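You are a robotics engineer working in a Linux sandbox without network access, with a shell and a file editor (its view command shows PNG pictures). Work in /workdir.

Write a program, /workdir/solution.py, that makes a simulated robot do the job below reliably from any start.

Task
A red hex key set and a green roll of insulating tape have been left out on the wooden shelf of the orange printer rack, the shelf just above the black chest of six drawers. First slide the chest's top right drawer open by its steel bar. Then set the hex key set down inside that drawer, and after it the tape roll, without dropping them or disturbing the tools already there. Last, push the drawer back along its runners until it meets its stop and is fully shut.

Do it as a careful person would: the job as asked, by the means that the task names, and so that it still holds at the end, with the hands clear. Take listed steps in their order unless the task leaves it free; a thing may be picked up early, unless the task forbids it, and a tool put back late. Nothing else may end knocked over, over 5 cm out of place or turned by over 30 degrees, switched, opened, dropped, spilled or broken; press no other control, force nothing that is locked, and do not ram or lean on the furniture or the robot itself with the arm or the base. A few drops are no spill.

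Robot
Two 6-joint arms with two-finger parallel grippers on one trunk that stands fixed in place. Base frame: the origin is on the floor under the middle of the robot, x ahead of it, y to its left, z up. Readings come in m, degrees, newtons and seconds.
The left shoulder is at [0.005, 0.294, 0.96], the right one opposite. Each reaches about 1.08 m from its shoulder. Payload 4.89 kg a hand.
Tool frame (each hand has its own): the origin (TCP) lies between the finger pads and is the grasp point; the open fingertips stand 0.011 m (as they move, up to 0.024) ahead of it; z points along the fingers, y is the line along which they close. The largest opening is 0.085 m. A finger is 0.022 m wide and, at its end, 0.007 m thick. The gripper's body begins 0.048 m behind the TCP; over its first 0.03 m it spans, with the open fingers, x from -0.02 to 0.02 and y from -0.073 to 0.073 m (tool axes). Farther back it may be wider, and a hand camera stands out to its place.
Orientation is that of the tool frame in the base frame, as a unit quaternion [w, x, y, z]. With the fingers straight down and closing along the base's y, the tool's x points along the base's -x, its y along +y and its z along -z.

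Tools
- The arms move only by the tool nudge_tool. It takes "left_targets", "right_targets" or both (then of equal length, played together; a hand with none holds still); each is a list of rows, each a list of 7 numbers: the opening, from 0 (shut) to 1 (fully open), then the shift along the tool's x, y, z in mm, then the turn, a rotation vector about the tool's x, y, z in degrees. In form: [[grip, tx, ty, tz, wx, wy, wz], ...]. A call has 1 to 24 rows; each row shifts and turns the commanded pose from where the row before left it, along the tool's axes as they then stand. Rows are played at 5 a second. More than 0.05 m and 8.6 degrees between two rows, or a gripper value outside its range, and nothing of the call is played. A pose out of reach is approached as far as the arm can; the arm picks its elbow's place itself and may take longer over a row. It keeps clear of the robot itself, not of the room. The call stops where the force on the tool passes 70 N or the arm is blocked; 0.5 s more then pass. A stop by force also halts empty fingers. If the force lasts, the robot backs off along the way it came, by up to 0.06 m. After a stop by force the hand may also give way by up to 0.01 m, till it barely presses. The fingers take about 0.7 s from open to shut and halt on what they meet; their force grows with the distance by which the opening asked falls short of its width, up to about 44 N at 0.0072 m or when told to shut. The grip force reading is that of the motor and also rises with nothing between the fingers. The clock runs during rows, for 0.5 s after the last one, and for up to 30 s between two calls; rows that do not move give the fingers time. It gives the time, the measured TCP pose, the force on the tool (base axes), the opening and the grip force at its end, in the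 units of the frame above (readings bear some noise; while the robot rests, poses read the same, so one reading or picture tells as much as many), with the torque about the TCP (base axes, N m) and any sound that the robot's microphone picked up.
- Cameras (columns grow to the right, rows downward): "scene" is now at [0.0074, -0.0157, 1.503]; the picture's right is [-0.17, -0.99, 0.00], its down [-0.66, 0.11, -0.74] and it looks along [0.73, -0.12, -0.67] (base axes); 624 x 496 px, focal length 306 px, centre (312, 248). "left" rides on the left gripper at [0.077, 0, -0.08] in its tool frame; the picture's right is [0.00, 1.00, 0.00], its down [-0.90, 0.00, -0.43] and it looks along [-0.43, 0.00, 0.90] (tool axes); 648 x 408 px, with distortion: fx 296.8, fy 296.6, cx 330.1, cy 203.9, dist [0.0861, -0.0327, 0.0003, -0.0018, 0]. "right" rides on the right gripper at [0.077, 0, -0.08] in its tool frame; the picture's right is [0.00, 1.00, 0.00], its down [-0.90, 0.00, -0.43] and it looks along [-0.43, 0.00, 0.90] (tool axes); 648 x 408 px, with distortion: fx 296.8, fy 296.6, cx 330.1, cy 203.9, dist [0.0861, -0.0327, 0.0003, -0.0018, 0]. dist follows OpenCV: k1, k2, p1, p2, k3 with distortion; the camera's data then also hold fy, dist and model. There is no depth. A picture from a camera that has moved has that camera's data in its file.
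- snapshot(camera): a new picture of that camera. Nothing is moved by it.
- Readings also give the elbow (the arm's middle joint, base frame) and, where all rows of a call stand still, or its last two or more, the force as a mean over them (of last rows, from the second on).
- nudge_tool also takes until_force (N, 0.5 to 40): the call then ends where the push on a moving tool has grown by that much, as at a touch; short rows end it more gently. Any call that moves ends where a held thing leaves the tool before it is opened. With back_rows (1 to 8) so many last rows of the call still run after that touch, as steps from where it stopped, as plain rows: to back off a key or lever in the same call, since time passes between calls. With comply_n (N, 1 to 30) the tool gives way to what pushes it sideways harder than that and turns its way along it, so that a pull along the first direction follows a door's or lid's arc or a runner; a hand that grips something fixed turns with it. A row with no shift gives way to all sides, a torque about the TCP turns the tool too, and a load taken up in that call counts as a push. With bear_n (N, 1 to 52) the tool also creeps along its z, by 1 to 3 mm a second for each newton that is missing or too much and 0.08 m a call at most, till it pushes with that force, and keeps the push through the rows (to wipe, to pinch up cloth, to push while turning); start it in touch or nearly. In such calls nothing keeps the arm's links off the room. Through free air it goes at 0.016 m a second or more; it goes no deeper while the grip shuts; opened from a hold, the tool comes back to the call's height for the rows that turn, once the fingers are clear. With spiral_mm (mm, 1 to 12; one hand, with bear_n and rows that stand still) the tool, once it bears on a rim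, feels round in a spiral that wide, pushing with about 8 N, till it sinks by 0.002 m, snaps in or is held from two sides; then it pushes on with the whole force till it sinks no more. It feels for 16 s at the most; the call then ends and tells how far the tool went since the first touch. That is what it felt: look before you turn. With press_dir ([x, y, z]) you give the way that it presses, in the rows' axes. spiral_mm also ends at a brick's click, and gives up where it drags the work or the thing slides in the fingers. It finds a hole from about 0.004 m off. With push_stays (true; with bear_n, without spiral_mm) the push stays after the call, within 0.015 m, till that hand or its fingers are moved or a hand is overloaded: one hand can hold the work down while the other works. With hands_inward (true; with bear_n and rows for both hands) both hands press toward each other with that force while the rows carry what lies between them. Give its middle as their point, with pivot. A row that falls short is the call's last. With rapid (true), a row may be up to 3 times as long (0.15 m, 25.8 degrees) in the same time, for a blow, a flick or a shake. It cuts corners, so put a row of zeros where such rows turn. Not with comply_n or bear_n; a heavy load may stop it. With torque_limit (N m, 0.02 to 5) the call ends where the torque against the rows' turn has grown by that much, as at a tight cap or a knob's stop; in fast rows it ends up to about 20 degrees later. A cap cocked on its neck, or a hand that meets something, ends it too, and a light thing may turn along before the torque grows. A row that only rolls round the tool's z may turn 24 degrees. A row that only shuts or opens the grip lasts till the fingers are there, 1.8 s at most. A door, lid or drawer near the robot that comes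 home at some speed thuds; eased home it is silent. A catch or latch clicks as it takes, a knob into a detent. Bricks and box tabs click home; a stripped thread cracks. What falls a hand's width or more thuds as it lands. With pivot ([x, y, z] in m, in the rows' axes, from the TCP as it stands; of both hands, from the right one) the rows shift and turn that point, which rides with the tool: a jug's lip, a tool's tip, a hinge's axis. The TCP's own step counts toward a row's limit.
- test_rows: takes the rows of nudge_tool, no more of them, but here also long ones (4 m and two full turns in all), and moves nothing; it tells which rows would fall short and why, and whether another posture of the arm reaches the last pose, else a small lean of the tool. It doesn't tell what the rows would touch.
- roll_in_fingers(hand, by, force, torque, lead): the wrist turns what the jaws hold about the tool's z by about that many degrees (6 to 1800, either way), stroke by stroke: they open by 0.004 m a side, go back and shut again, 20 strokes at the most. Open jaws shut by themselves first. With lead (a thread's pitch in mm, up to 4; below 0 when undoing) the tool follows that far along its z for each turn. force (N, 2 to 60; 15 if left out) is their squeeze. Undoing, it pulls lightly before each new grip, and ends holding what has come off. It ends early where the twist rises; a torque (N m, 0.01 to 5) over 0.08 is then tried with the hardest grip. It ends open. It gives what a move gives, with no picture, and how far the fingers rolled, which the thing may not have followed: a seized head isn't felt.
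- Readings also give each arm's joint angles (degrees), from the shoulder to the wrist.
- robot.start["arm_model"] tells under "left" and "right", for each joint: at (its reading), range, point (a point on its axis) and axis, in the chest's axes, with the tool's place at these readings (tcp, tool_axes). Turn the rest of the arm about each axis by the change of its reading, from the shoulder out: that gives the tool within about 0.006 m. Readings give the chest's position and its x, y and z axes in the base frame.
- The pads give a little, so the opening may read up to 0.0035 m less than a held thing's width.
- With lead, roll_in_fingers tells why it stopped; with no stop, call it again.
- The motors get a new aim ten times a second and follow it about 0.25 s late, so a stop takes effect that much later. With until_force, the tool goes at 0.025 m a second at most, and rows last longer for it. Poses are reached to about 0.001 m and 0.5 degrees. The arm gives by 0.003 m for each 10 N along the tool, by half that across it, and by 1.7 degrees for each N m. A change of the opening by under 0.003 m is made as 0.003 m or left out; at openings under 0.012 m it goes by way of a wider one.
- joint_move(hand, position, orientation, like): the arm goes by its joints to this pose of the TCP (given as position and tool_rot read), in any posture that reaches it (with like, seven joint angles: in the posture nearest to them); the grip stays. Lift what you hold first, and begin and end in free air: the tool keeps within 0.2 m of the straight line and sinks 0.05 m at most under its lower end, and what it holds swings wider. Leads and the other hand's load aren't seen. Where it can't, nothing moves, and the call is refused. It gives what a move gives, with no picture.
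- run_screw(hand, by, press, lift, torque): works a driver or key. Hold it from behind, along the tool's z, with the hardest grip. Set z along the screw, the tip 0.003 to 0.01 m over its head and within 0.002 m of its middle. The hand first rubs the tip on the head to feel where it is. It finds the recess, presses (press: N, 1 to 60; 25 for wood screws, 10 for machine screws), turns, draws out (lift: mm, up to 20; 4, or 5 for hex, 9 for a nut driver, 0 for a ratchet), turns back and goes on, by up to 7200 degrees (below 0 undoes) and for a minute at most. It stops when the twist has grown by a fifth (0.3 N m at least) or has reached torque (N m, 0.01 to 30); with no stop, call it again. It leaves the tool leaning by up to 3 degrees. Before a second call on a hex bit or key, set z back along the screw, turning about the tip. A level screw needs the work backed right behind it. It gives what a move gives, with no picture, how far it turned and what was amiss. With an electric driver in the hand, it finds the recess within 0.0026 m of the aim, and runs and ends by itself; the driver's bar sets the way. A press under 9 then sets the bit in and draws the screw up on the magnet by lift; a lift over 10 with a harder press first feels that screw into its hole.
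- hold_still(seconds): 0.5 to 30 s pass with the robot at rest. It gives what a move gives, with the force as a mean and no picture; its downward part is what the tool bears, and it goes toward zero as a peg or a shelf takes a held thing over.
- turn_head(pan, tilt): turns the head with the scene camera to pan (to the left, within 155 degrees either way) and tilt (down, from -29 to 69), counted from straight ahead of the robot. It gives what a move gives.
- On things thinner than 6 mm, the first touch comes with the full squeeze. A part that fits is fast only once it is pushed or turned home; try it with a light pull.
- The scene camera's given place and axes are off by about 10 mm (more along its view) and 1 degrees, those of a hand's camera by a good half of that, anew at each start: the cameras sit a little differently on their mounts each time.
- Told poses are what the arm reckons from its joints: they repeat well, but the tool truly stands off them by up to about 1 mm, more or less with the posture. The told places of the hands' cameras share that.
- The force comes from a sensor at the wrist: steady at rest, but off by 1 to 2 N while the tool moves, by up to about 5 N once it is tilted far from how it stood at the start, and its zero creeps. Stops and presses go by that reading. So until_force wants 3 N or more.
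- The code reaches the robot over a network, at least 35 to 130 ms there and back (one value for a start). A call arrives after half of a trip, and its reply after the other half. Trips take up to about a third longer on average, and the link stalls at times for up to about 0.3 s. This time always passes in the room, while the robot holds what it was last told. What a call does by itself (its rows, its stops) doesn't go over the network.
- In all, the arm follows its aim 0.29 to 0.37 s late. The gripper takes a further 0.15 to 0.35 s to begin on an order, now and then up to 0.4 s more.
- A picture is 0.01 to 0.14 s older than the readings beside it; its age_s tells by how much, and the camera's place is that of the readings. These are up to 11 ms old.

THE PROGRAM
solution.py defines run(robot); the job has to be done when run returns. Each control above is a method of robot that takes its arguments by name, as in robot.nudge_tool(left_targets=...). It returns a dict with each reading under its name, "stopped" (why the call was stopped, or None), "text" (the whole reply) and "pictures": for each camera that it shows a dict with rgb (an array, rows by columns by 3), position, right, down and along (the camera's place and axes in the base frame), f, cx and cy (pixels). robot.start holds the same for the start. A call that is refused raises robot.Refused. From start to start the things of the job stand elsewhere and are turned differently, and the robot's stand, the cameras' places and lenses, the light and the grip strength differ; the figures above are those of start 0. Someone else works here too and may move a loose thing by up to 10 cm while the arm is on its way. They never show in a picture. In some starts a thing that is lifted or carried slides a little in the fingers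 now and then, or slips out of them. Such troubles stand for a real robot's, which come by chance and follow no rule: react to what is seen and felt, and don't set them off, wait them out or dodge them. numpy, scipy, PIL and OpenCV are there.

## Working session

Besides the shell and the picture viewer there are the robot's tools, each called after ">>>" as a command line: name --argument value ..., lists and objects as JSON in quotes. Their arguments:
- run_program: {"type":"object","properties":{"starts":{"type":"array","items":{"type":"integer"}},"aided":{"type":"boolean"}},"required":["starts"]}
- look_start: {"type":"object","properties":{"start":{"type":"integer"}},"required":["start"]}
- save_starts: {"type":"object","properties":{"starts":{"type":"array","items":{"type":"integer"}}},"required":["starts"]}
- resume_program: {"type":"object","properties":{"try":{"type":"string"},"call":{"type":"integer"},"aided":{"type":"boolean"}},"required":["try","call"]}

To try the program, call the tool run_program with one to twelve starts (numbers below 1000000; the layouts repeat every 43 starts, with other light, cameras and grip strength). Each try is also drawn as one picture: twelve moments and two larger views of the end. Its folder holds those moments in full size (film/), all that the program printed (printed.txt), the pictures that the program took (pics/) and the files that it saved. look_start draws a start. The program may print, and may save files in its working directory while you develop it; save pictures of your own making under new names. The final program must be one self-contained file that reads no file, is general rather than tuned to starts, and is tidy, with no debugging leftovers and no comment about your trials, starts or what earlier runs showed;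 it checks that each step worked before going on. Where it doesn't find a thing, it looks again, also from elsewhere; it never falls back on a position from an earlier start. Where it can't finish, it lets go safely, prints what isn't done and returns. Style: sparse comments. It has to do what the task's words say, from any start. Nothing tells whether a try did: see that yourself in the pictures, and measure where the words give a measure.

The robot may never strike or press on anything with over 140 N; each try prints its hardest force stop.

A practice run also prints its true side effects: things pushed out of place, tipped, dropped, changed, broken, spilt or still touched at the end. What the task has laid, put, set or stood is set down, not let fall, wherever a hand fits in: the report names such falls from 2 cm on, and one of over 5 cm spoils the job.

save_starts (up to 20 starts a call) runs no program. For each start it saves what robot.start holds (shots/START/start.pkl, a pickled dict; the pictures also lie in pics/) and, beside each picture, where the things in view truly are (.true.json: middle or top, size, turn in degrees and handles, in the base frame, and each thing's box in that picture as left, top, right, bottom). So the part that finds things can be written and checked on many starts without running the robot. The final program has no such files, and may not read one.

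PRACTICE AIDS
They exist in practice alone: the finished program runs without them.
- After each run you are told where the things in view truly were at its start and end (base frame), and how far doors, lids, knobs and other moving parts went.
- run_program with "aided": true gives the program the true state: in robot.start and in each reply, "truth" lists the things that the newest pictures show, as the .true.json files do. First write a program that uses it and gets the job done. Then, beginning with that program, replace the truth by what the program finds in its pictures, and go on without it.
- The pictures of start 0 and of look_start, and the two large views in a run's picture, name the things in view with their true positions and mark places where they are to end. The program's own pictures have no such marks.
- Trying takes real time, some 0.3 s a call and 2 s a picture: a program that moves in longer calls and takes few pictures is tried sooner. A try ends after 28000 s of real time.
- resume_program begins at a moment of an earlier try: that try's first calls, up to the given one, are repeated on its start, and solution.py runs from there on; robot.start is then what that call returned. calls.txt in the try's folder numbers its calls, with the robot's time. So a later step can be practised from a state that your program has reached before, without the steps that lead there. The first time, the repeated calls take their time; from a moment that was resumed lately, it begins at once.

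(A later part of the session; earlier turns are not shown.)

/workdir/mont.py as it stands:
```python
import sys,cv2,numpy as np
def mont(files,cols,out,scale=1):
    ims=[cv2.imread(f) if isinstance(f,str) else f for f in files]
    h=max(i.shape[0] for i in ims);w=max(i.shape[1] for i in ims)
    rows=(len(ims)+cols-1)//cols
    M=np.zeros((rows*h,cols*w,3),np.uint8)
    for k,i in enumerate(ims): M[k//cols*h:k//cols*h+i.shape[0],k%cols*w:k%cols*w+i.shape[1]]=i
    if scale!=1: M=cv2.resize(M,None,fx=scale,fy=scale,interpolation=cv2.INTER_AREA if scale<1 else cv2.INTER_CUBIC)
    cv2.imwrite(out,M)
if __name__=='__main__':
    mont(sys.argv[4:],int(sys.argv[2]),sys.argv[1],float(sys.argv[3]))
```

View /workdir/v/a.png

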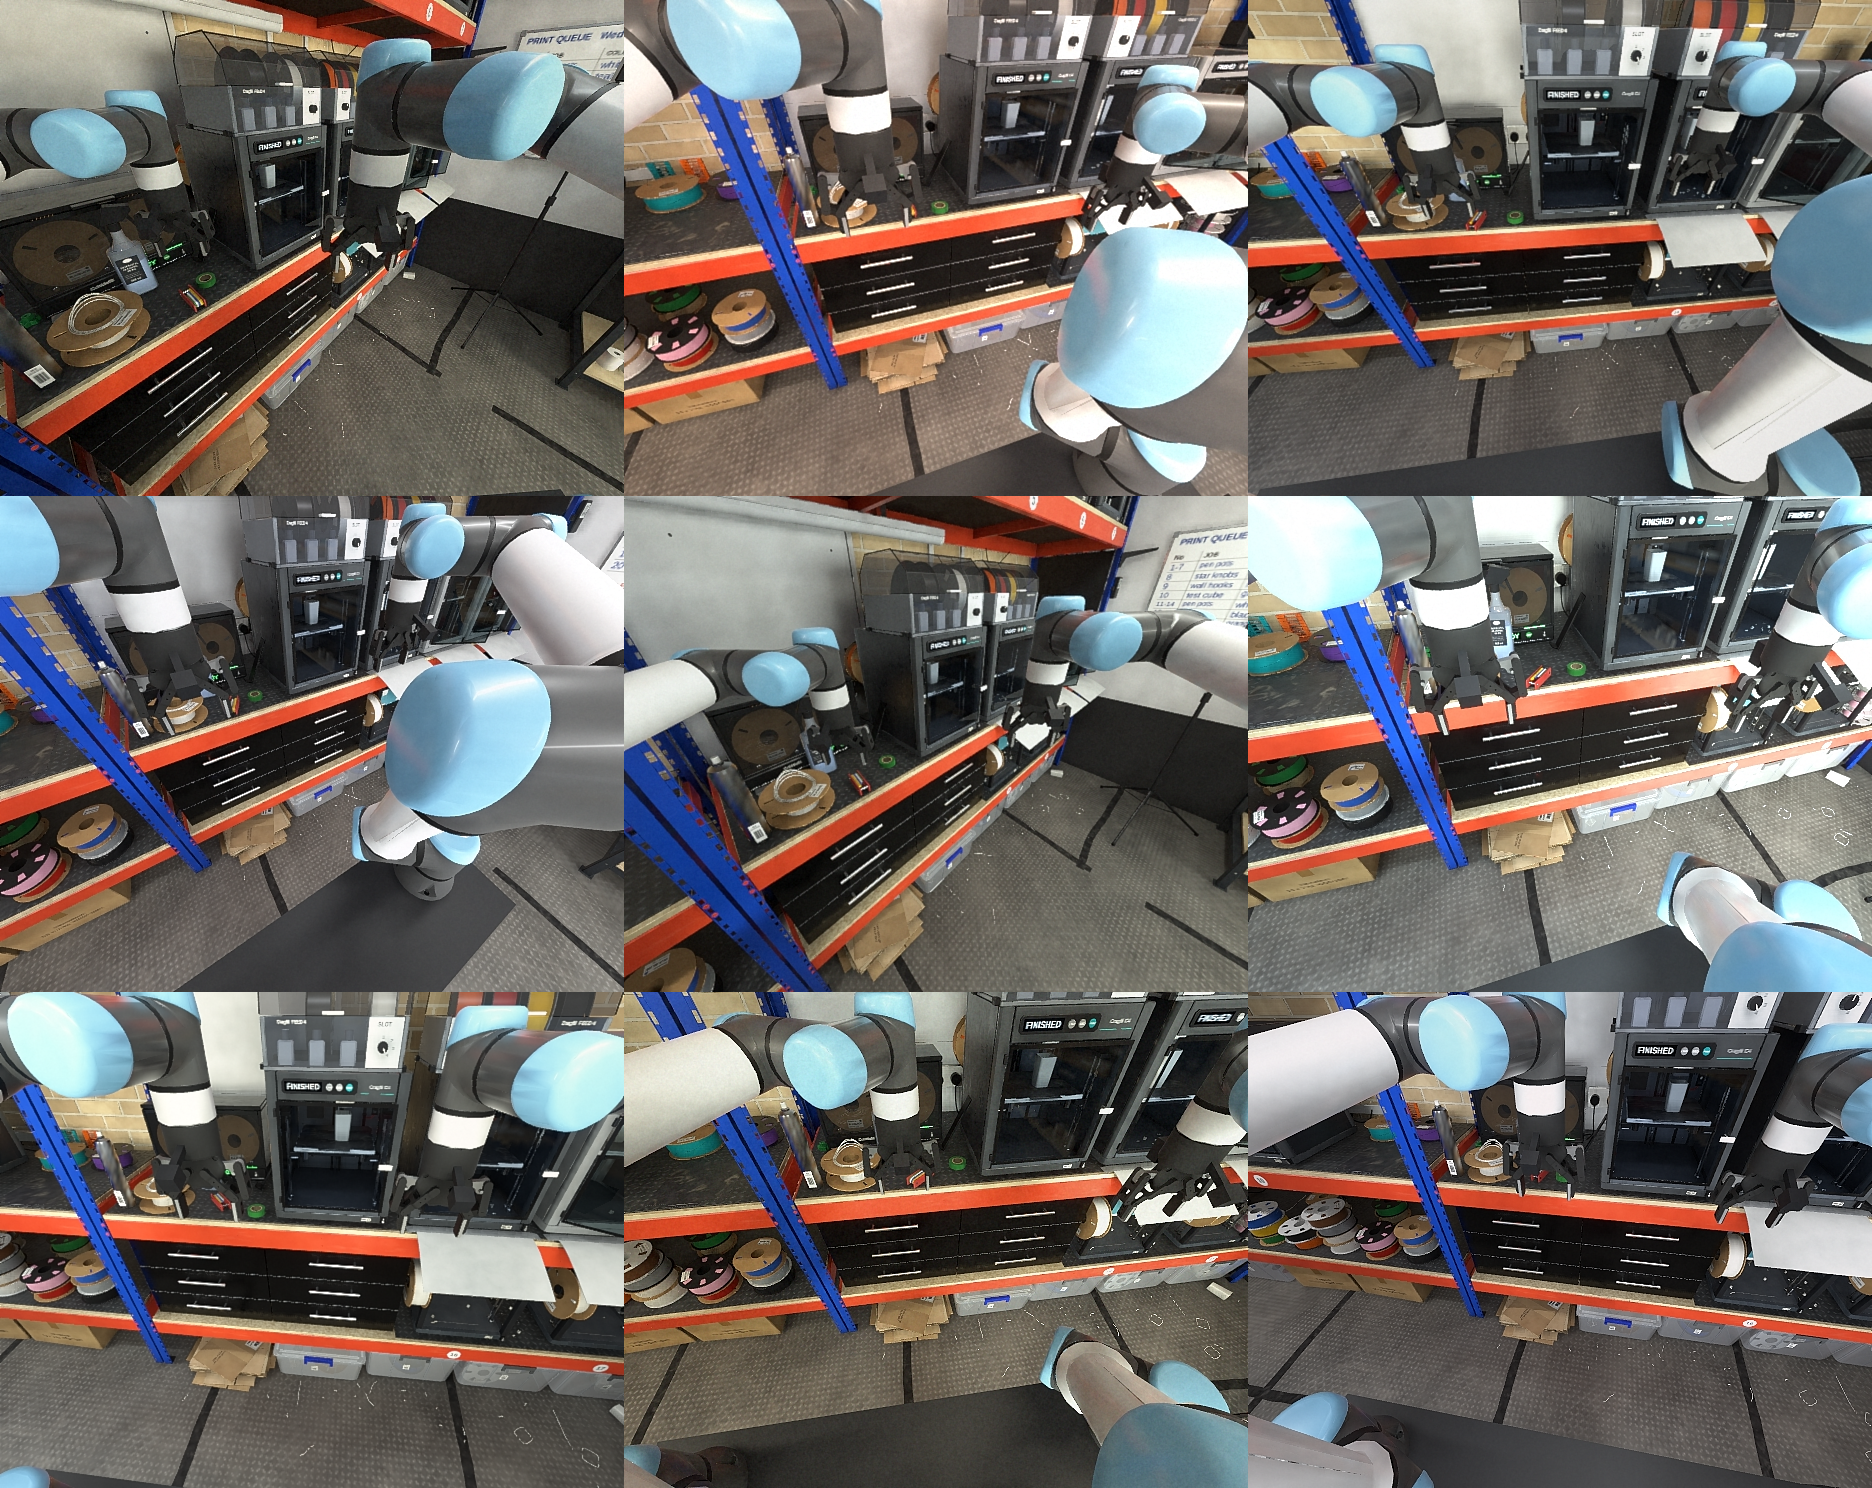

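View /workdir/v/b.png

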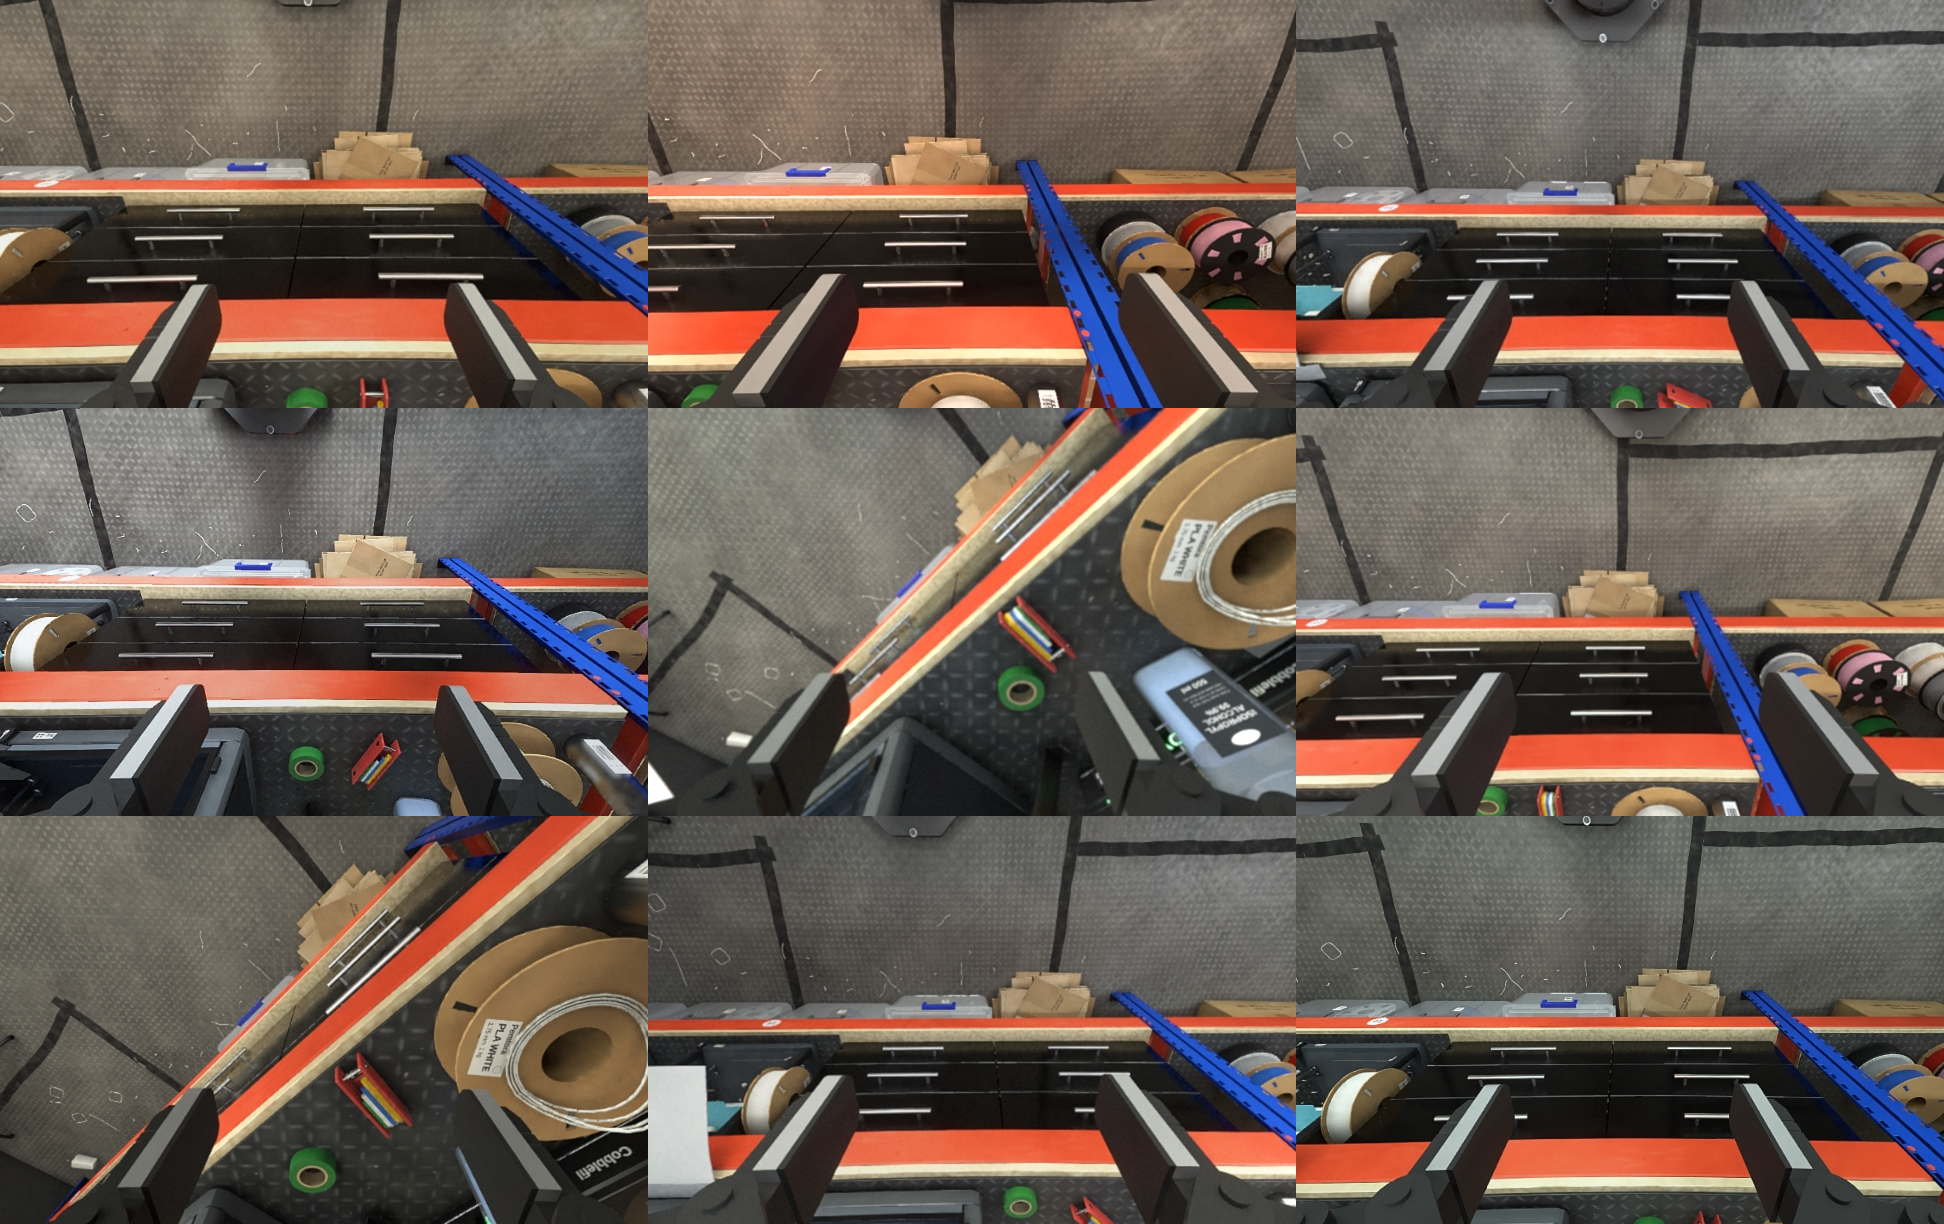

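>>> save_starts --starts '[20,21,22,23,24,25,26,27,28,29,30,31,32,33,34,35,36,37,38,39]'

```text
shots/20: start.pkl, pics/000_scene.true.json, pics/000_right.true.json, pics/000_left.true.json
shots/21: start.pkl, pics/000_scene.true.json, pics/000_right.true.json, pics/000_left.true.json
shots/22: start.pkl, pics/000_scene.true.json, pics/000_right.true.json, pics/000_left.true.json
shots/23: start.pkl, pics/000_scene.true.json, pics/000_right.true.json, pics/000_left.true.json
shots/24: start.pkl, pics/000_scene.true.json, pics/000_right.true.json, pics/000_left.true.json
shots/25: start.pkl, pics/000_scene.true.json, pics/000_right.true.json, pics/000_left.true.json
shots/26: start.pkl, pics/000_scene.true.json, pics/000_right.true.json, pics/000_left.true.json
shots/27: start.pkl, pics/000_scene.true.json, pics/000_right.true.json, pics/000_left.true.json
shots/28: start.pkl, pics/000_scene.true.json, pics/000_right.true.json, pics/000_left.true.json
shots/29: start.pkl, pics/000_scene.true.json, pics/000_right.true.json, pics/000_left.true.json
shots/30: start.pkl, pics/000_scene.true.json, pics/000_right.true.json, pics/000_left.true.json
shots/31: start.pkl, pics/000_scene.true.json, pics/000_right.true.json, pics/000_left.true.json
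shots/32: start.pkl, pics/000_scene.true.json, pics/000_right.true.json, pics/000_left.true.json
shots/33: start.pkl, pics/000_scene.true.json, pics/000_right.true.json, pics/000_left.true.json
shots/34: start.pkl, pics/000_scene.true.json, pics/000_right.true.json, pics/000_left.true.json
shots/35: start.pkl, pics/000_scene.true.json, pics/000_right.true.json, pics/000_left.true.json
shots/36: start.pkl, pics/000_scene.true.json, pics/000_right.true.json, pics/000_left.true.json
shots/37: start.pkl, pics/000_scene.true.json, pics/000_right.true.json, pics/000_left.true.json
shots/38: start.pkl, pics/000_scene.true.json, pics/000_right.true.json, pics/000_left.true.json
shots/39: start.pkl, pics/000_scene.true.json, pics/000_right.true.json, pics/000_left.true.json
```

>>> save_starts --starts '[40,41,42,43,53,58]'

```text
shots/40: start.pkl, pics/000_scene.true.json, pics/000_right.true.json, pics/000_left.true.json
shots/41: start.pkl, pics/000_scene.true.json, pics/000_right.true.json, pics/000_left.true.json
shots/42: start.pkl, pics/000_scene.true.json, pics/000_right.true.json, pics/000_left.true.json
shots/43: start.pkl, pics/000_scene.true.json, pics/000_right.true.json, pics/000_left.true.json
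shots/53: start.pkl, pics/000_scene.true.json, pics/000_right.true.json, pics/000_left.true.json
shots/58: start.pkl, pics/000_scene.true.json, pics/000_right.true.json, pics/000_left.true.json
```

>>> look_start --start 10

```text
time_s: 0.0
left_position: [0.5016, 0.2502, 1.2102]
left_tool_rot: [0.0, 0.0, 1.0, 0.0]
left_wrist_force: [0.0, 0.0, 0.0]
left_ft_torque: [0.0, 0.0, 0.0]
left_opening: 0.0851
left_grasp_force: 0.1
left_joint angles: [4.6, -4.4, 0.0, 84.3, 79.9, 90.0, 4.6]
left_elbow: [0.027, 0.416, 1.384]
right_position: [0.3699, -0.1163, 1.2565]
right_tool_rot: [0.0, -0.001, 1.0, -0.001]
right_wrist_force: [0.0, 0.0, 0.0]
right_ft_torque: [0.0, 0.0, 0.0]
right_opening: 0.0851
right_grasp_force: 0.0
right_joint angles: [26.4, -8.2, 0.0, 80.7, 72.4, 90.0, 26.3]
right_elbow: [0.0021, -0.4408, 1.381]
chest position: [-0.0, 0.0, 0.9601]
chest axes: [[1.0, 0.0, 0.0], [0.0, 1.0, 0.0], [0.0, 0.0, 1.0]]
head pan, tilt: [-3.0, 33.2]
pictures: runs/004_start10/pics/000_scene.png, runs/004_start10/pics/000_right.png, runs/004_start10/pics/000_left.png
```

```bash
cd /workdir; cat > summ.py <<'E'
import json,pickle,glob,sys,numpy as np
def load(s):
    d=pickle.load(open(f'shots/{s}/start.pkl','rb'))
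    T={}
    for c in ['scene','left','right']:
        for t in json.load(open(f'shots/{s}/pics/000_{c}.true.json'))['things']: T[t['name']]=t
    dr=T['top right drawer']
    yaw=np.arctan2(-dr['axis'][1],-dr['axis'][0]);H=np.array(dr['handles'][0])
    return d,T,H,yaw
ALL=sorted(int(x.split('/')[1]) for x in glob.glob('shots/*'))
if __name__=='__main__':
  for s in ALL:
    d,T,H,yaw=load(s)
    R=np.array([[np.cos(yaw),np.sin(yaw)],[-np.sin(yaw),np.cos(yaw)]])
    f=lambda p:np.round(R@(np.array(p[:2])-H[:2]),3)
    h=T.get('hex key set');t=T.get('insulating tape')
    print(s,'H',H,'yaw %.1f'%np.degrees(yaw),'| hex',h and f(h['centre']),h and round(h['yaw']-np.degrees(yaw)),'| tape',t and f(t['centre']),'|Lbase',f([.06,.42]),'Rbase',f([.06,-.42]),'door',f(T['printer eleven door']['centre']) if 'printer eleven door' in T else None, 'L',f(d['left_position']),'R',f(d['right_position']))
E
python3 summ.py
```

```text
0 H [ 0.769 -0.194  0.762] yaw -0.0 | hex [0.051 0.444] 0 | tape [0.059 0.301] |Lbase [-0.709  0.614] Rbase [-0.709 -0.226] door [0.011 0.026] L [-0.305  0.29 ] R [-0.302 -0.116]
1 H [ 0.769 -0.295  0.762] yaw -0.0 | hex [0.051 0.445] 0 | tape [0.039 0.298] |Lbase [-0.709  0.715] Rbase [-0.709 -0.125] door [0.011 0.027] L [-0.299  0.356] R [-0.199 -0.082]
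2 H [ 0.769 -0.295  0.762] yaw -0.0 | hex [0.084 0.421] -179 | tape [0.085 0.324] |Lbase [-0.709  0.715] Rbase [-0.709 -0.125] door [0.011 0.027] L [-0.3    0.361] R [-0.229 -0.092]
3 H [ 0.819 -0.695  0.762] yaw -0.0 | hex [0.027 0.441] -26 | tape [0.052 0.29 ] |Lbase [-0.759  1.115] Rbase [-0.759  0.275] door None L [-0.344  0.691] R [-0.504  0.231]
4 H [ 0.719 -0.244  0.762] yaw -0.0 | hex [0.051 0.444] 0 | tape [0.073 0.36 ] |Lbase [-0.659  0.664] Rbase [-0.659 -0.176] door [0.011 0.026] L [-0.254  0.336] R [-0.275 -0.098]
5 H [ 0.769 -0.295  0.762] yaw -0.0 | hex [0.103 0.486] 0 | tape [0.058 0.292] |Lbase [-0.709  0.715] Rbase [-0.709 -0.125] door [0.011 0.027] L [-0.307  0.403] R [-0.281 -0.086]
6 H [ 0.819 -0.245  0.762] yaw -0.0 | hex [0.088 0.445] -120 | tape [0.089 0.33 ] |Lbase [-0.759  0.665] Rbase [-0.759 -0.175] door [0.011 0.027] L [-0.438  0.321] R [-0.294 -0.056]
7 H [ 0.719 -0.145  0.762] yaw -0.0 | hex [0.091 0.441] 153 | tape [0.102 0.32 ] |Lbase [-0.659  0.565] Rbase [-0.659 -0.275] door [0.011 0.027] L [-0.296  0.359] R [-0.225 -0.12 ]
8 H [ 0.819 -0.245  0.762] yaw -0.0 | hex [0.051 0.445] 0 | tape [0.029 0.371] |Lbase [-0.759  0.665] Rbase [-0.759 -0.175] door [0.011 0.027] L [-0.436  0.308] R [-0.339 -0.044]
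9 H [ 0.719 -0.244  0.762] yaw -0.0 | hex [0.111 0.481] 179 | tape [0.089 0.337] |Lbase [-0.659  0.664] Rbase [-0.659 -0.176] door [0.011 0.026] L [-0.257  0.353] R [-0.262 -0.081]
10 H [ 0.893 -0.018  0.762] yaw 45.0 | hex [0.051 0.444] 0 | tape [0.104 0.371] |Lbase [-0.279  0.899] Rbase [-0.873  0.305] door None L [-0.087  0.466] R [-0.439  0.3  ]
11 H [ 0.869 -0.645  0.762] yaw -0.0 | hex [0.051 0.445] 0 | tape [0.029 0.33 ] |Lbase [-0.809  1.065] Rbase [-0.809  0.225] door None L [-0.484  0.595] R [-0.466  0.091]
12 H [ 0.819 -0.245  0.762] yaw -0.0 | hex [0.051 0.445] 0 | tape [0.047 0.366] |Lbase [-0.759  0.665] Rbase [-0.759 -0.175] door [0.011 0.027] L [-0.281  0.4  ] R [-0.285 -0.129]
13 H [ 0.819 -0.244  0.762] yaw -0.0 | hex [0.027 0.433] 165 | tape [0.041 0.29 ] |Lbase [-0.759  0.664] Rbase [-0.759 -0.176] door [0.011 0.026] L [-0.283  0.41 ] R [-0.247 -0.186]
14 H [ 0.819 -0.645  0.762] yaw -0.0 | hex [0.06  0.459] -24 | tape [0.089 0.354] |Lbase [-0.759  1.065] Rbase [-0.759  0.225] door [0.011 0.027] L [-0.433  0.602] R [-0.401  0.109]
15 H [ 0.964 -0.089  0.762] yaw 45.0 | hex [0.054 0.479] -187 | tape [0.093 0.335] |Lbase [-0.279  0.999] Rbase [-0.873  0.405] door None L [-0.09   0.557] R [-0.405  0.227]
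16 H [ 0.869 -0.645  0.762] yaw -0.0 | hex [0.027 0.441] 139 | tape [0.055 0.304] |Lbase [-0.809  1.065] Rbase [-0.809  0.225] door None L [-0.481  0.638] R [-0.547  0.186]
17 H [0.869 0.005 0.762] yaw -0.0 | hex [0.097 0.444] -139 | tape [0.051 0.297] |Lbase [-0.809  0.415] Rbase [-0.809 -0.425] door None L [-0.449  0.216] R [-0.418 -0.153]
18 H [ 0.769 -0.495  0.762] yaw -0.0 | hex [0.04  0.428] -46 | tape [0.111 0.286] |Lbase [-0.709  0.915] Rbase [-0.709  0.075] door [0.011 0.027] L [-0.295  0.483] R [-0.437  0.043]
19 H [ 0.869 -0.194  0.762] yaw -0.0 | hex [0.094 0.453] 165 | tape [0.087 0.362] |Lbase [-0.809  0.614] Rbase [-0.809 -0.226] door [0.011 0.026] L [-0.411  0.32 ] R [-0.373 -0.068]
20 H [ 0.769 -0.194  0.762] yaw -0.0 | hex [0.051 0.444] 0 | tape [0.03 0.32] |Lbase [-0.709  0.614] Rbase [-0.709 -0.226] door [0.011 0.026] L [-0.333  0.38 ] R [-0.284 -0.088]
21 H [ 0.964 -0.089  0.762] yaw 45.0 | hex [0.04  0.446] 133 | tape [0.026 0.32 ] |Lbase [-0.279  0.999] Rbase [-0.873  0.405] door None L [-0.111  0.507] R [-0.45  0.21]
22 H [0.999 0.088 0.762] yaw 45.0 | hex [0.032 0.456] -35 | tape [0.064 0.32 ] |Lbase [-0.429  0.899] Rbase [-1.023  0.305] door None L [-0.137  0.544] R [-0.541  0.33 ]
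23 H [ 0.964 -0.018  0.762] yaw 45.0 | hex [0.075 0.437] 18 | tape [0.08  0.301] |Lbase [-0.33   0.949] Rbase [-0.923  0.355] door [0.011 0.026] L [-0.159  0.462] R [-0.403  0.201]
24 H [ 0.769 -0.695  0.762] yaw -0.0 | hex [0.071 0.465] -11 | tape [0.053 0.306] |Lbase [-0.709  1.115] Rbase [-0.709  0.275] door None L [-0.381  0.688] R [-0.425  0.251]
25 H [ 0.819 -0.644  0.762] yaw -0.0 | hex [0.034 0.478] 174 | tape [0.039 0.308] |Lbase [-0.759  1.064] Rbase [-0.759  0.224] door None L [-0.432  0.614] R [-0.455  0.218]
26 H [ 0.869 -0.295  0.762] yaw -0.0 | hex [0.062 0.468] -7 | tape [0.03  0.377] |Lbase [-0.809  0.715] Rbase [-0.809 -0.125] door [0.011 0.027] L [-0.412  0.42 ] R [-0.281 -0.086]
27 H [ 0.919 -0.245  0.762] yaw -0.0 | hex None None | tape [0.048 0.293] |Lbase [-0.859  0.665] Rbase [-0.859 -0.175] door None L [-0.542  0.335] R [-0.43  -0.029]
28 H [ 0.669 -0.195  0.762] yaw -0.0 | hex [0.051 0.464] -11 | tape [0.073 0.299] |Lbase [-0.609  0.615] Rbase [-0.609 -0.225] door [0.011 0.027] L [-0.217  0.342] R [-0.14  -0.089]
29 H [ 0.819 -0.645  0.762] yaw -0.0 | hex [0.036 0.459] -17 | tape [0.056 0.303] |Lbase [-0.759  1.065] Rbase [-0.759  0.225] door [0.011 0.027] L [-0.433  0.606] R [-0.377  0.108]
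30 H [ 0.769 -0.195  0.762] yaw -0.0 | hex [0.097 0.429] 93 | tape [0.109 0.307] |Lbase [-0.709  0.615] Rbase [-0.709 -0.225] door [0.011 0.027] L [-0.307  0.303] R [-0.285 -0.088]
31 H [ 0.669 -0.195  0.762] yaw -0.0 | hex [0.112 0.447] 62 | tape [0.058 0.296] |Lbase [-0.609  0.615] Rbase [-0.609 -0.225] door [0.011 0.027] L [-0.148  0.403] R [-0.156 -0.03 ]
32 H [0.695 0.869 0.762] yaw 90.0 | hex [0.097 0.455] 5 | tape [0.094 0.367] |Lbase [-0.449  0.635] Rbase [-1.289  0.635] door None L [-0.081  0.552] R [-0.807  0.311]
33 H [0.999 0.088 0.762] yaw 45.0 | hex [0.077 0.452] -162 | tape [0.084 0.364] |Lbase [-0.429  0.899] Rbase [-1.023  0.305] door None L [-0.219  0.532] R [-0.484  0.265]
34 H [ 0.719 -0.145  0.762] yaw -0.0 | hex [0.069 0.443] 58 | tape [0.074 0.304] |Lbase [-0.659  0.565] Rbase [-0.659 -0.275] door [0.011 0.027] L [-0.196  0.348] R [-0.213 -0.095]
35 H [ 0.719 -0.245  0.762] yaw -0.0 | hex [0.052 0.467] -163 | tape [0.082 0.319] |Lbase [-0.659  0.665] Rbase [-0.659 -0.175] door [0.011 0.027] L [-0.341  0.332] R [-0.207 -0.083]
36 H [ 0.964 -0.018  0.762] yaw 45.0 | hex [0.051 0.444] 0 | tape [0.043 0.313] |Lbase [-0.33   0.949] Rbase [-0.923  0.355] door None L [-0.131  0.537] R [-0.418  0.193]
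37 H [ 0.819 -0.244  0.762] yaw -0.0 | hex [0.073 0.442] 145 | tape [0.031 0.309] |Lbase [-0.759  0.664] Rbase [-0.759 -0.176] door [0.011 0.026] L [-0.441  0.332] R [-0.322 -0.016]
38 H [ 0.893 -0.018  0.762] yaw 45.0 | hex [0.074 0.437] -39 | tape [0.052 0.299] |Lbase [-0.279  0.899] Rbase [-0.873  0.305] door [0.011 0.025] L [-0.045  0.476] R [-0.411  0.123]
39 H [ 0.819 -0.244  0.762] yaw -0.0 | hex [0.077 0.446] 74 | tape [0.084 0.311] |Lbase [-0.759  0.664] Rbase [-0.759 -0.176] door [0.011 0.026] L [-0.368  0.39 ] R [-0.352 -0.066]
40 H [ 0.719 -0.244  0.762] yaw -0.0 | hex [0.075 0.445] 43 | tape [0.025 0.302] |Lbase [-0.659  0.664] Rbase [-0.659 -0.176] door [0.011 0.026] L [-0.345  0.348] R [-0.257 -0.074]
41 H [ 0.819 -0.244  0.762] yaw -0.0 | hex [0.097 0.422] -165 | tape [0.079 0.312] |Lbase [-0.759  0.664] Rbase [-0.759 -0.176] door [0.011 0.026] L [-0.358  0.354] R [-0.339 -0.044]
42 H [ 0.819 -0.245  0.762] yaw -0.0 | hex [0.051 0.445] 0 | tape [0.08  0.366] |Lbase [-0.759  0.665] Rbase [-0.759 -0.175] door [0.011 0.027] L [-0.355  0.344] R [-0.327 -0.023]
43 H [ 0.769 -0.195  0.762] yaw -0.0 | hex [0.051 0.445] 0 | tape [0.059 0.302] |Lbase [-0.709  0.615] Rbase [-0.709 -0.225] door [0.011 0.027] L [-0.312  0.324] R [-0.258 -0.036]
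53 H [ 0.893 -0.018  0.762] yaw 45.0 | hex [0.051 0.444] 0 | tape [0.104 0.371] |Lbase [-0.279  0.899] Rbase [-0.873  0.305] door None L [-0.177  0.471] R [-0.42   0.214]
58 H [ 0.964 -0.088  0.762] yaw 45.0 | hex [0.054 0.479] -187 | tape [0.093 0.335] |Lbase [-0.28   0.998] Rbase [-0.874  0.404] door None L [-0.05   0.554] R [-0.444  0.303]
```

View /workdir/runs/004_start10/pics/000_scene.png

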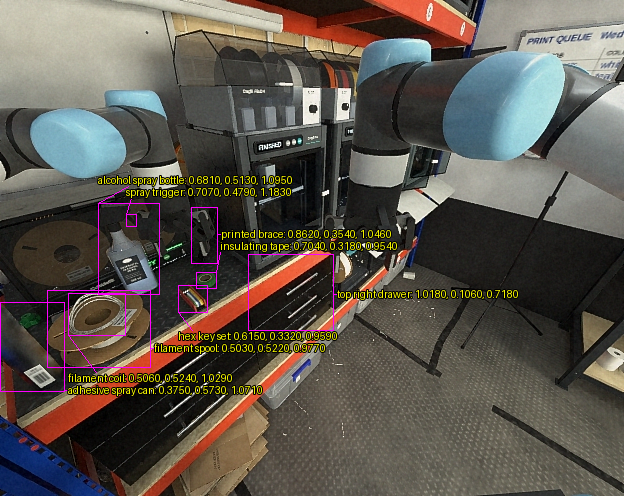

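```bash
cd /workdir; cat > summ2.py <<'E'
from summ import *
import collections
A=collections.defaultdict(list)
for s in ALL:
    d,T,H,yaw=load(s)
    R=np.array([[np.cos(yaw),np.sin(yaw)],[-np.sin(yaw),np.cos(yaw)]])
    for n,t in T.items():
        c=t.get('centre') or t.get('top')
        A[n].append((*(R@(np.array(c[:2])-H[:2])),c[2],t.get('yaw',0)-np.degrees(yaw),t.get('size'),t.get('foot_top_z'),t.get('tilt')))
for n,a in A.items():
    b=np.array([x[:3] for x in a]); print(n,len(a),b.min(0).round(3),b.max(0).round(3),a[0][3:])
E
python3 summ2.py; python3 mont.py v/a.png 3 1 shots/{32,22,38}/pics/000_scene.png shots/{32,22,38}/pics/000_left.png shots/{32,22,38}/pics/000_right.png
```

```text
top right drawer 46 [ 0.176 -0.001  0.718] [0.177 0.    0.718] (np.float64(0.0), None, None, None)
hex key set 45 [0.027 0.421 0.959] [0.112 0.486 0.959] (np.float64(0.0), [0.105, 0.036, 0.028], [0.945, 0.973], 0)
insulating tape 46 [0.025 0.286 0.954] [0.111 0.377 0.954] (np.float64(-103.0), [0.062, 0.062, 0.019], [0.945, 0.964], 0)
printer eleven door 30 [0.011 0.025 1.165] [0.011 0.027 1.165] (np.float64(0.0), None, None, None)
printer eleven power switch 22 [ 0.014 -0.147  0.968] [ 0.014 -0.146  0.968] (np.float64(0.0), None, None, None)
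printer eleven print key 22 [ 0.01  -0.005  1.369] [ 0.01  -0.004  1.369] (np.float64(0.0), None, None, None)
printer eleven bed key 22 [0.01  0.021 1.369] [0.01  0.022 1.369] (np.float64(0.0), None, None, None)
printer eleven load key 20 [0.01  0.047 1.369] [0.01  0.048 1.369] (np.float64(0.0), None, None, None)
left feeder slot dial 17 [ 0.014 -0.078  1.458] [ 0.015 -0.077  1.458] (np.float64(0.0), None, None, None)
printer twelve door 12 [ 0.015 -0.427  1.165] [ 0.015 -0.426  1.165] (np.float64(0.0), None, None, None)
pen pot 10 [0.177 0.008 1.224] [0.177 0.009 1.224] (np.float64(-87.0), [0.052, 0.052, 0.085], [1.181, 1.266], 0)
build plate 6 [0.198 0.03  1.18 ] [0.198 0.03  1.18 ] (np.float64(-90.0), [0.25, 0.268, 0.002], [1.179, 1.181], 0)
printer eleven print bed 5 [0.21  0.03  1.165] [0.21  0.03  1.165] (np.float64(0.0), None, None, None)
adhesive spray can 12 [0.05  0.784 1.071] [0.052 0.785 1.071] (np.float64(-90.0), [0.052, 0.052, 0.252], [0.945, 1.197], 0)
spray trigger 6 [0.22  0.483 1.183] [0.22  0.483 1.183] (np.float64(-45.0), None, None, None)
filament coil 12 [0.108 0.657 1.029] [0.11  0.658 1.029] (np.float64(-90.0), [0.116, 0.106, 0.04], [1.009, 1.049], 0)
alcohol spray bottle 10 [0.225 0.525 1.095] [0.226 0.526 1.095] (np.float64(-98.0), [0.096, 0.056, 0.3], [0.945, 1.245], 0)
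filament spool 12 [0.105 0.657 0.977] [0.107 0.658 0.977] (np.float64(-50.0), [0.2, 0.2, 0.064], [0.945, 1.009], 0)
printed brace 5 [0.24  0.284 1.046] [0.241 0.285 1.046] (np.float64(-90.0), [0.033, 0.044, 0.21], [0.945, 1.146], 28)
right feeder slot dial 2 [ 0.019 -0.267  1.458] [ 0.02  -0.266  1.458] (np.float64(0.0), None, None, None)
taped foam apron 3 [-0.102 -0.436  0.92 ] [-0.102 -0.435  0.92 ] (np.float64(0.0), None, None, None)
adhesive can spray button 9 [0.05  0.784 1.211] [0.052 0.785 1.211] (np.float64(-45.0), None, None, None)
printer eleven print head 2 [0.213 0.005 1.316] [0.213 0.005 1.316] (np.float64(0.0), None, None, None)
dryer dry key 2 [0.295 0.416 0.985] [0.296 0.416 0.985] (np.float64(-45.0), None, None, None)
dryer power switch 1 [0.298 0.356 0.981] [0.298 0.356 0.981] (np.float64(-45.0), None, None, None)
clear plastic bag 2 [0.238 0.684 0.954] [0.238 0.684 0.954] (np.float64(-45.0), None, None, None)
dryer lid 2 [0.375 0.546 1.24 ] [0.375 0.546 1.24 ] (np.float64(-45.0), None, None, None)
```

View /workdir/v/a.png

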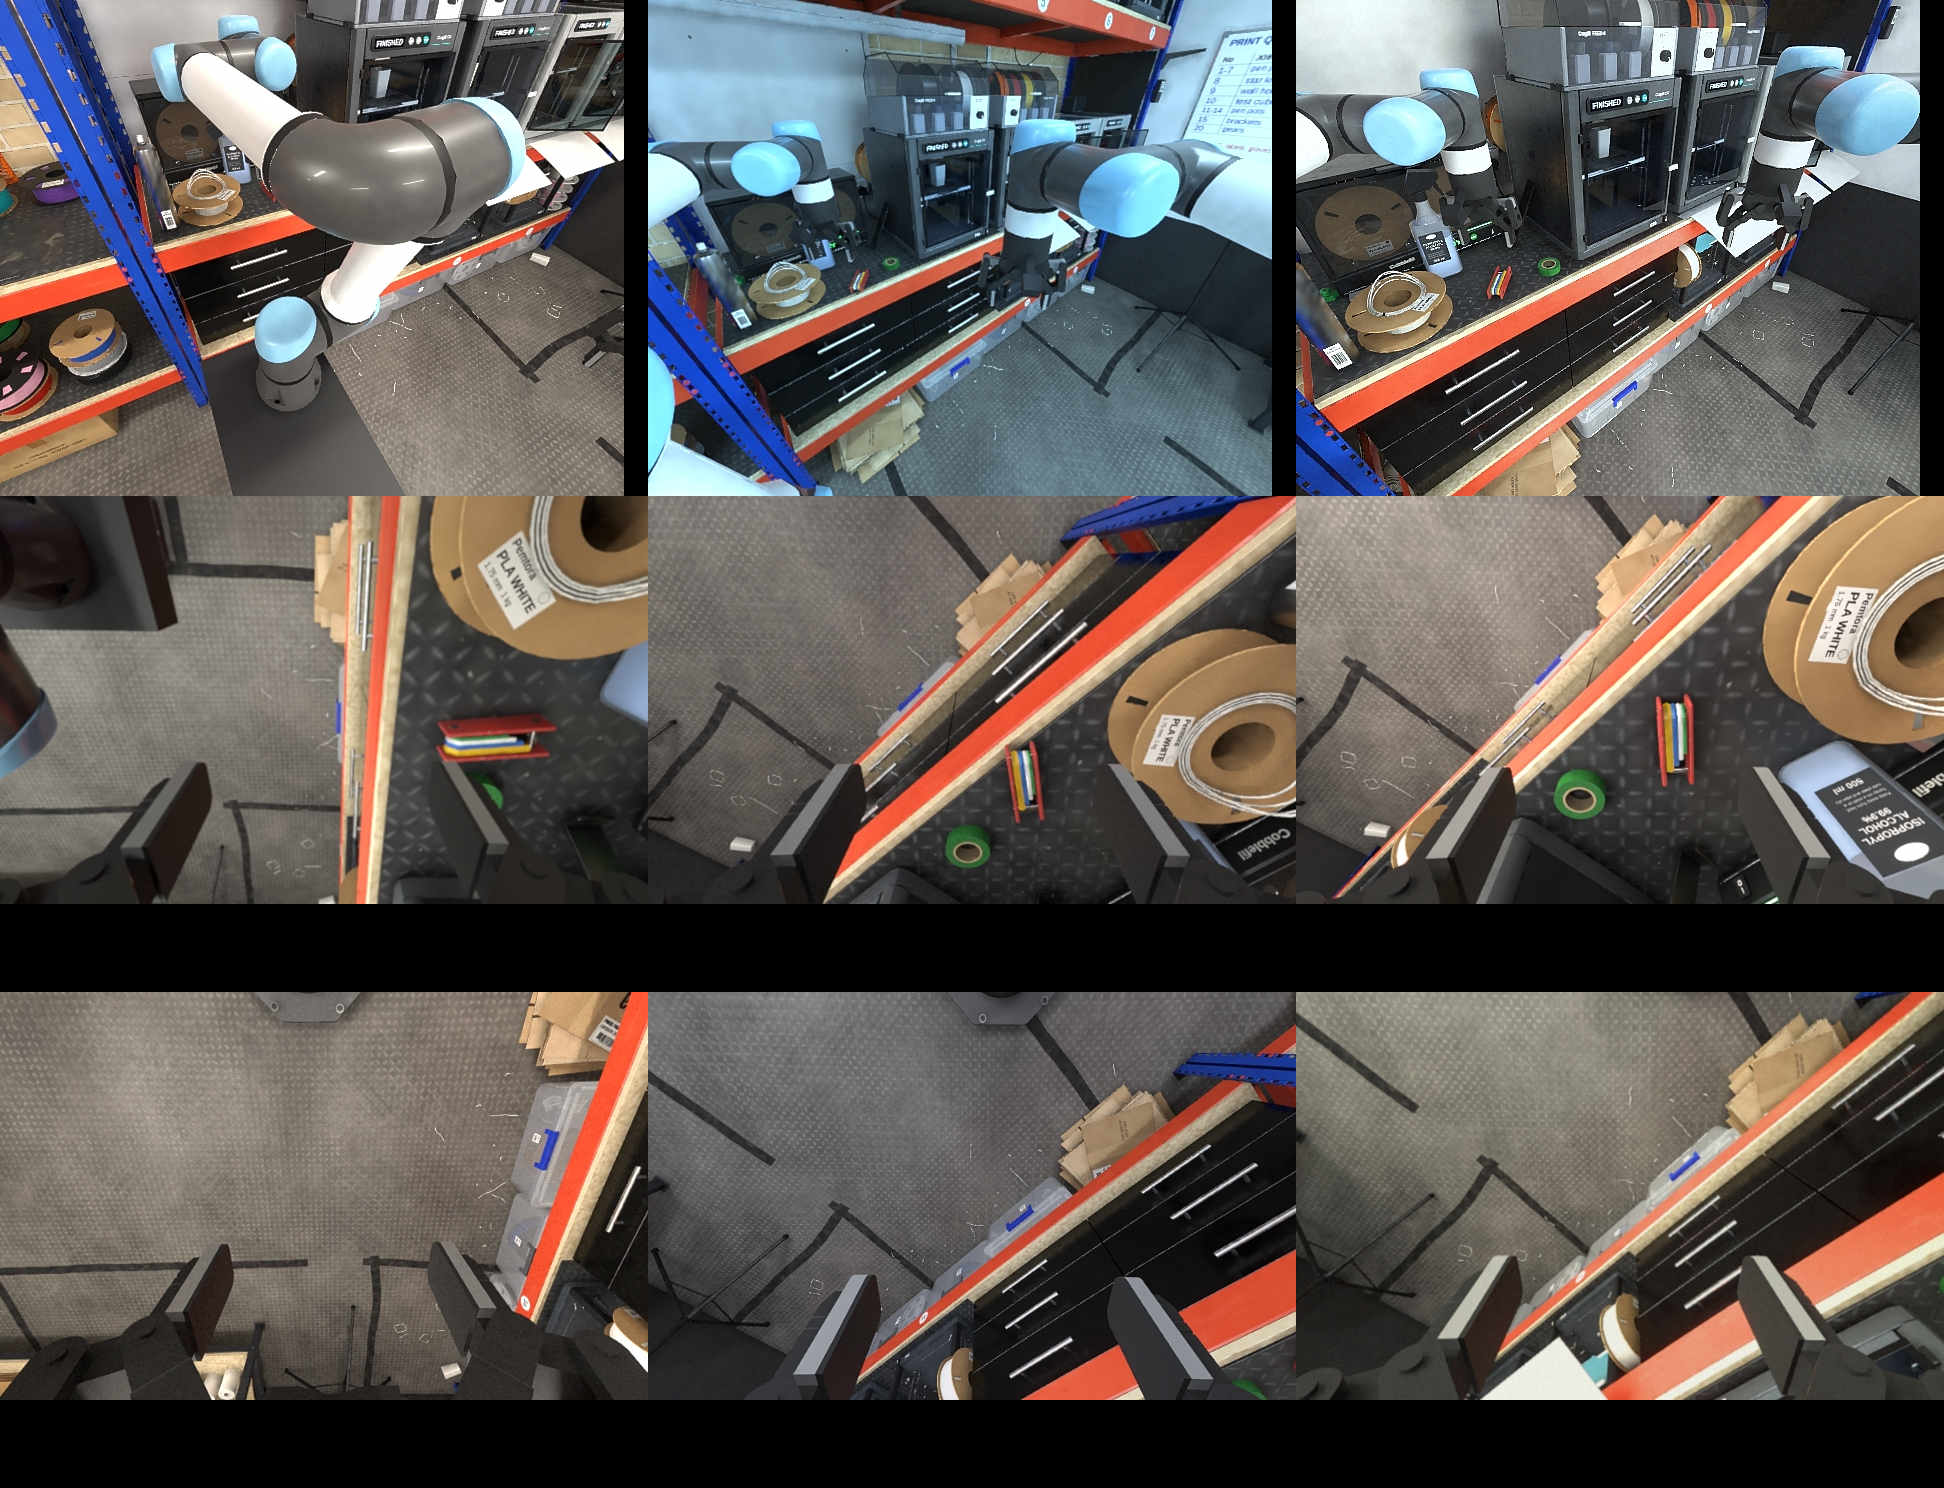

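```bash
cd /workdir; cat > geo.py <<'E'
from summ import *
import cv2
def Rz(a): return np.array([[np.cos(a),-np.sin(a),0],[np.sin(a),np.cos(a),0],[0,0,1]])
def proj(p,P):
    C=np.array([p['right'],p['down'],p['along']]);q=(P-p['position'])@C.T
    z=np.where(q[...,2]>1e-3,q[...,2],np.nan);x=q[...,0]/z;y=q[...,1]/z
    if 'dist' in p:
        k1,k2,p1,p2,k3=p['dist'];r=x*x+y*y;r=np.where(r<2.2,r,np.nan);g=1+k1*r+k2*r*r+k3*r**3
        x,y=x*g+2*p1*x*y+p2*(r+2*x*x),y*g+p1*(r+2*y*y)+2*p2*x*y
    return np.stack([p['f']*x+p['cx'],p.get('fy',p['f'])*y+p['cy']],-1)
def samp(p,P,img=None):
    uv=np.nan_to_num(proj(p,P),nan=-100).astype(np.float32)
    img=p['rgb'] if img is None else img
    h,w=img.shape[:2]
    ok=(uv[...,0]>=0)&(uv[...,0]<w-1)&(uv[...,1]>=0)&(uv[...,1]<h-1)
    return cv2.remap(img,uv[...,0],uv[...,1],cv2.INTER_LINEAR),ok
if __name__=='__main__':
    import matplotlib
E
python3 -c "import matplotlib" ; cat > geo1.py <<'E'
from geo import *
from mont import mont
# mean colour in the rack's xz-plane at y=0.23..0.27
xs=np.arange(-.15,.15,.001);zs=np.arange(1.0,.25,-.001)
outs=[]
for y in (0.0,0.3):
  acc=0;acc2=0;n=0
  for s in ALL:
    d,T,H,yaw=load(s)
    X,Z=np.meshgrid(xs,zs);P=np.stack([X,0*X+y,Z],-1)@Rz(yaw).T+[H[0],H[1],0]
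    for c in ('left','right','scene'):
        im,ok=samp(d['pictures'][c],P);im=im.astype(float)
        acc=acc+im*ok[...,None];n=n+ok
  m=acc/np.maximum(n,1)[...,None];outs.append(np.clip(m*1.4,0,255).astype(np.uint8)[...,::-1].copy())
for o in outs:
    for z in np.arange(.3,1,.05): cv2.putText(o,'%.2f'%z,(0,int((1-z)*1000)),0,.35,(0,255,255));cv2.line(o,(30,int((1-z)*1000)),(45,int((1-z)*1000)),(0,255,255))
    for x in (-.1,-.05,0,.05): cv2.line(o,(int((x+.15)*1000),0),(int((x+.15)*1000),20),(0,255,255))
# mean front view
def front(x,ys,zs):
  st=[]
  for s in ALL:
    d,T,H,yaw=load(s)
    Y,Z=np.meshgrid(ys,zs);P=np.stack([0*Y+x,Y,Z],-1)@Rz(yaw).T+[H[0],H[1],0]
    im,ok=samp(d['pictures']['scene'],P);st.append(np.where(ok[...,None],im,np.nan).astype(np.float16))
  return np.nan_to_num(np.nanmedian(np.array(st,np.float32),0)).astype(np.uint8)[...,::-1].copy()
ys=np.arange(1.2,-1.0,-.0025);zs=np.arange(2.0,.125,-.0025)
f=front(-0.02,ys,zs)
for z in np.arange(.2,2,.1): cv2.putText(f,'%.1f'%z,(0,int((2-z)*400)),0,.35,(0,255,255))
for y in np.arange(-.9,1.2,.1): cv2.putText(f,'|%.1f'%y,(int((1.2-y)*400),745),0,.35,(0,255,255))
cv2.imwrite('v/a.png',np.hstack(outs+[f[:750]]))
E
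python3 geo1.py 2>&1 | tail -3
```

```text
/workdir/geo1.py:25: RuntimeWarning: All-NaN slice encountered
  return np.nan_to_num(np.nanmedian(np.array(st,np.float32),0)).astype(np.uint8)[...,::-1].copy()Traceback (most recent call last):
  File "<string>", line 1, in <module>
    import matplotlib
ModuleNotFoundError: No module named 'matplotlib'
```

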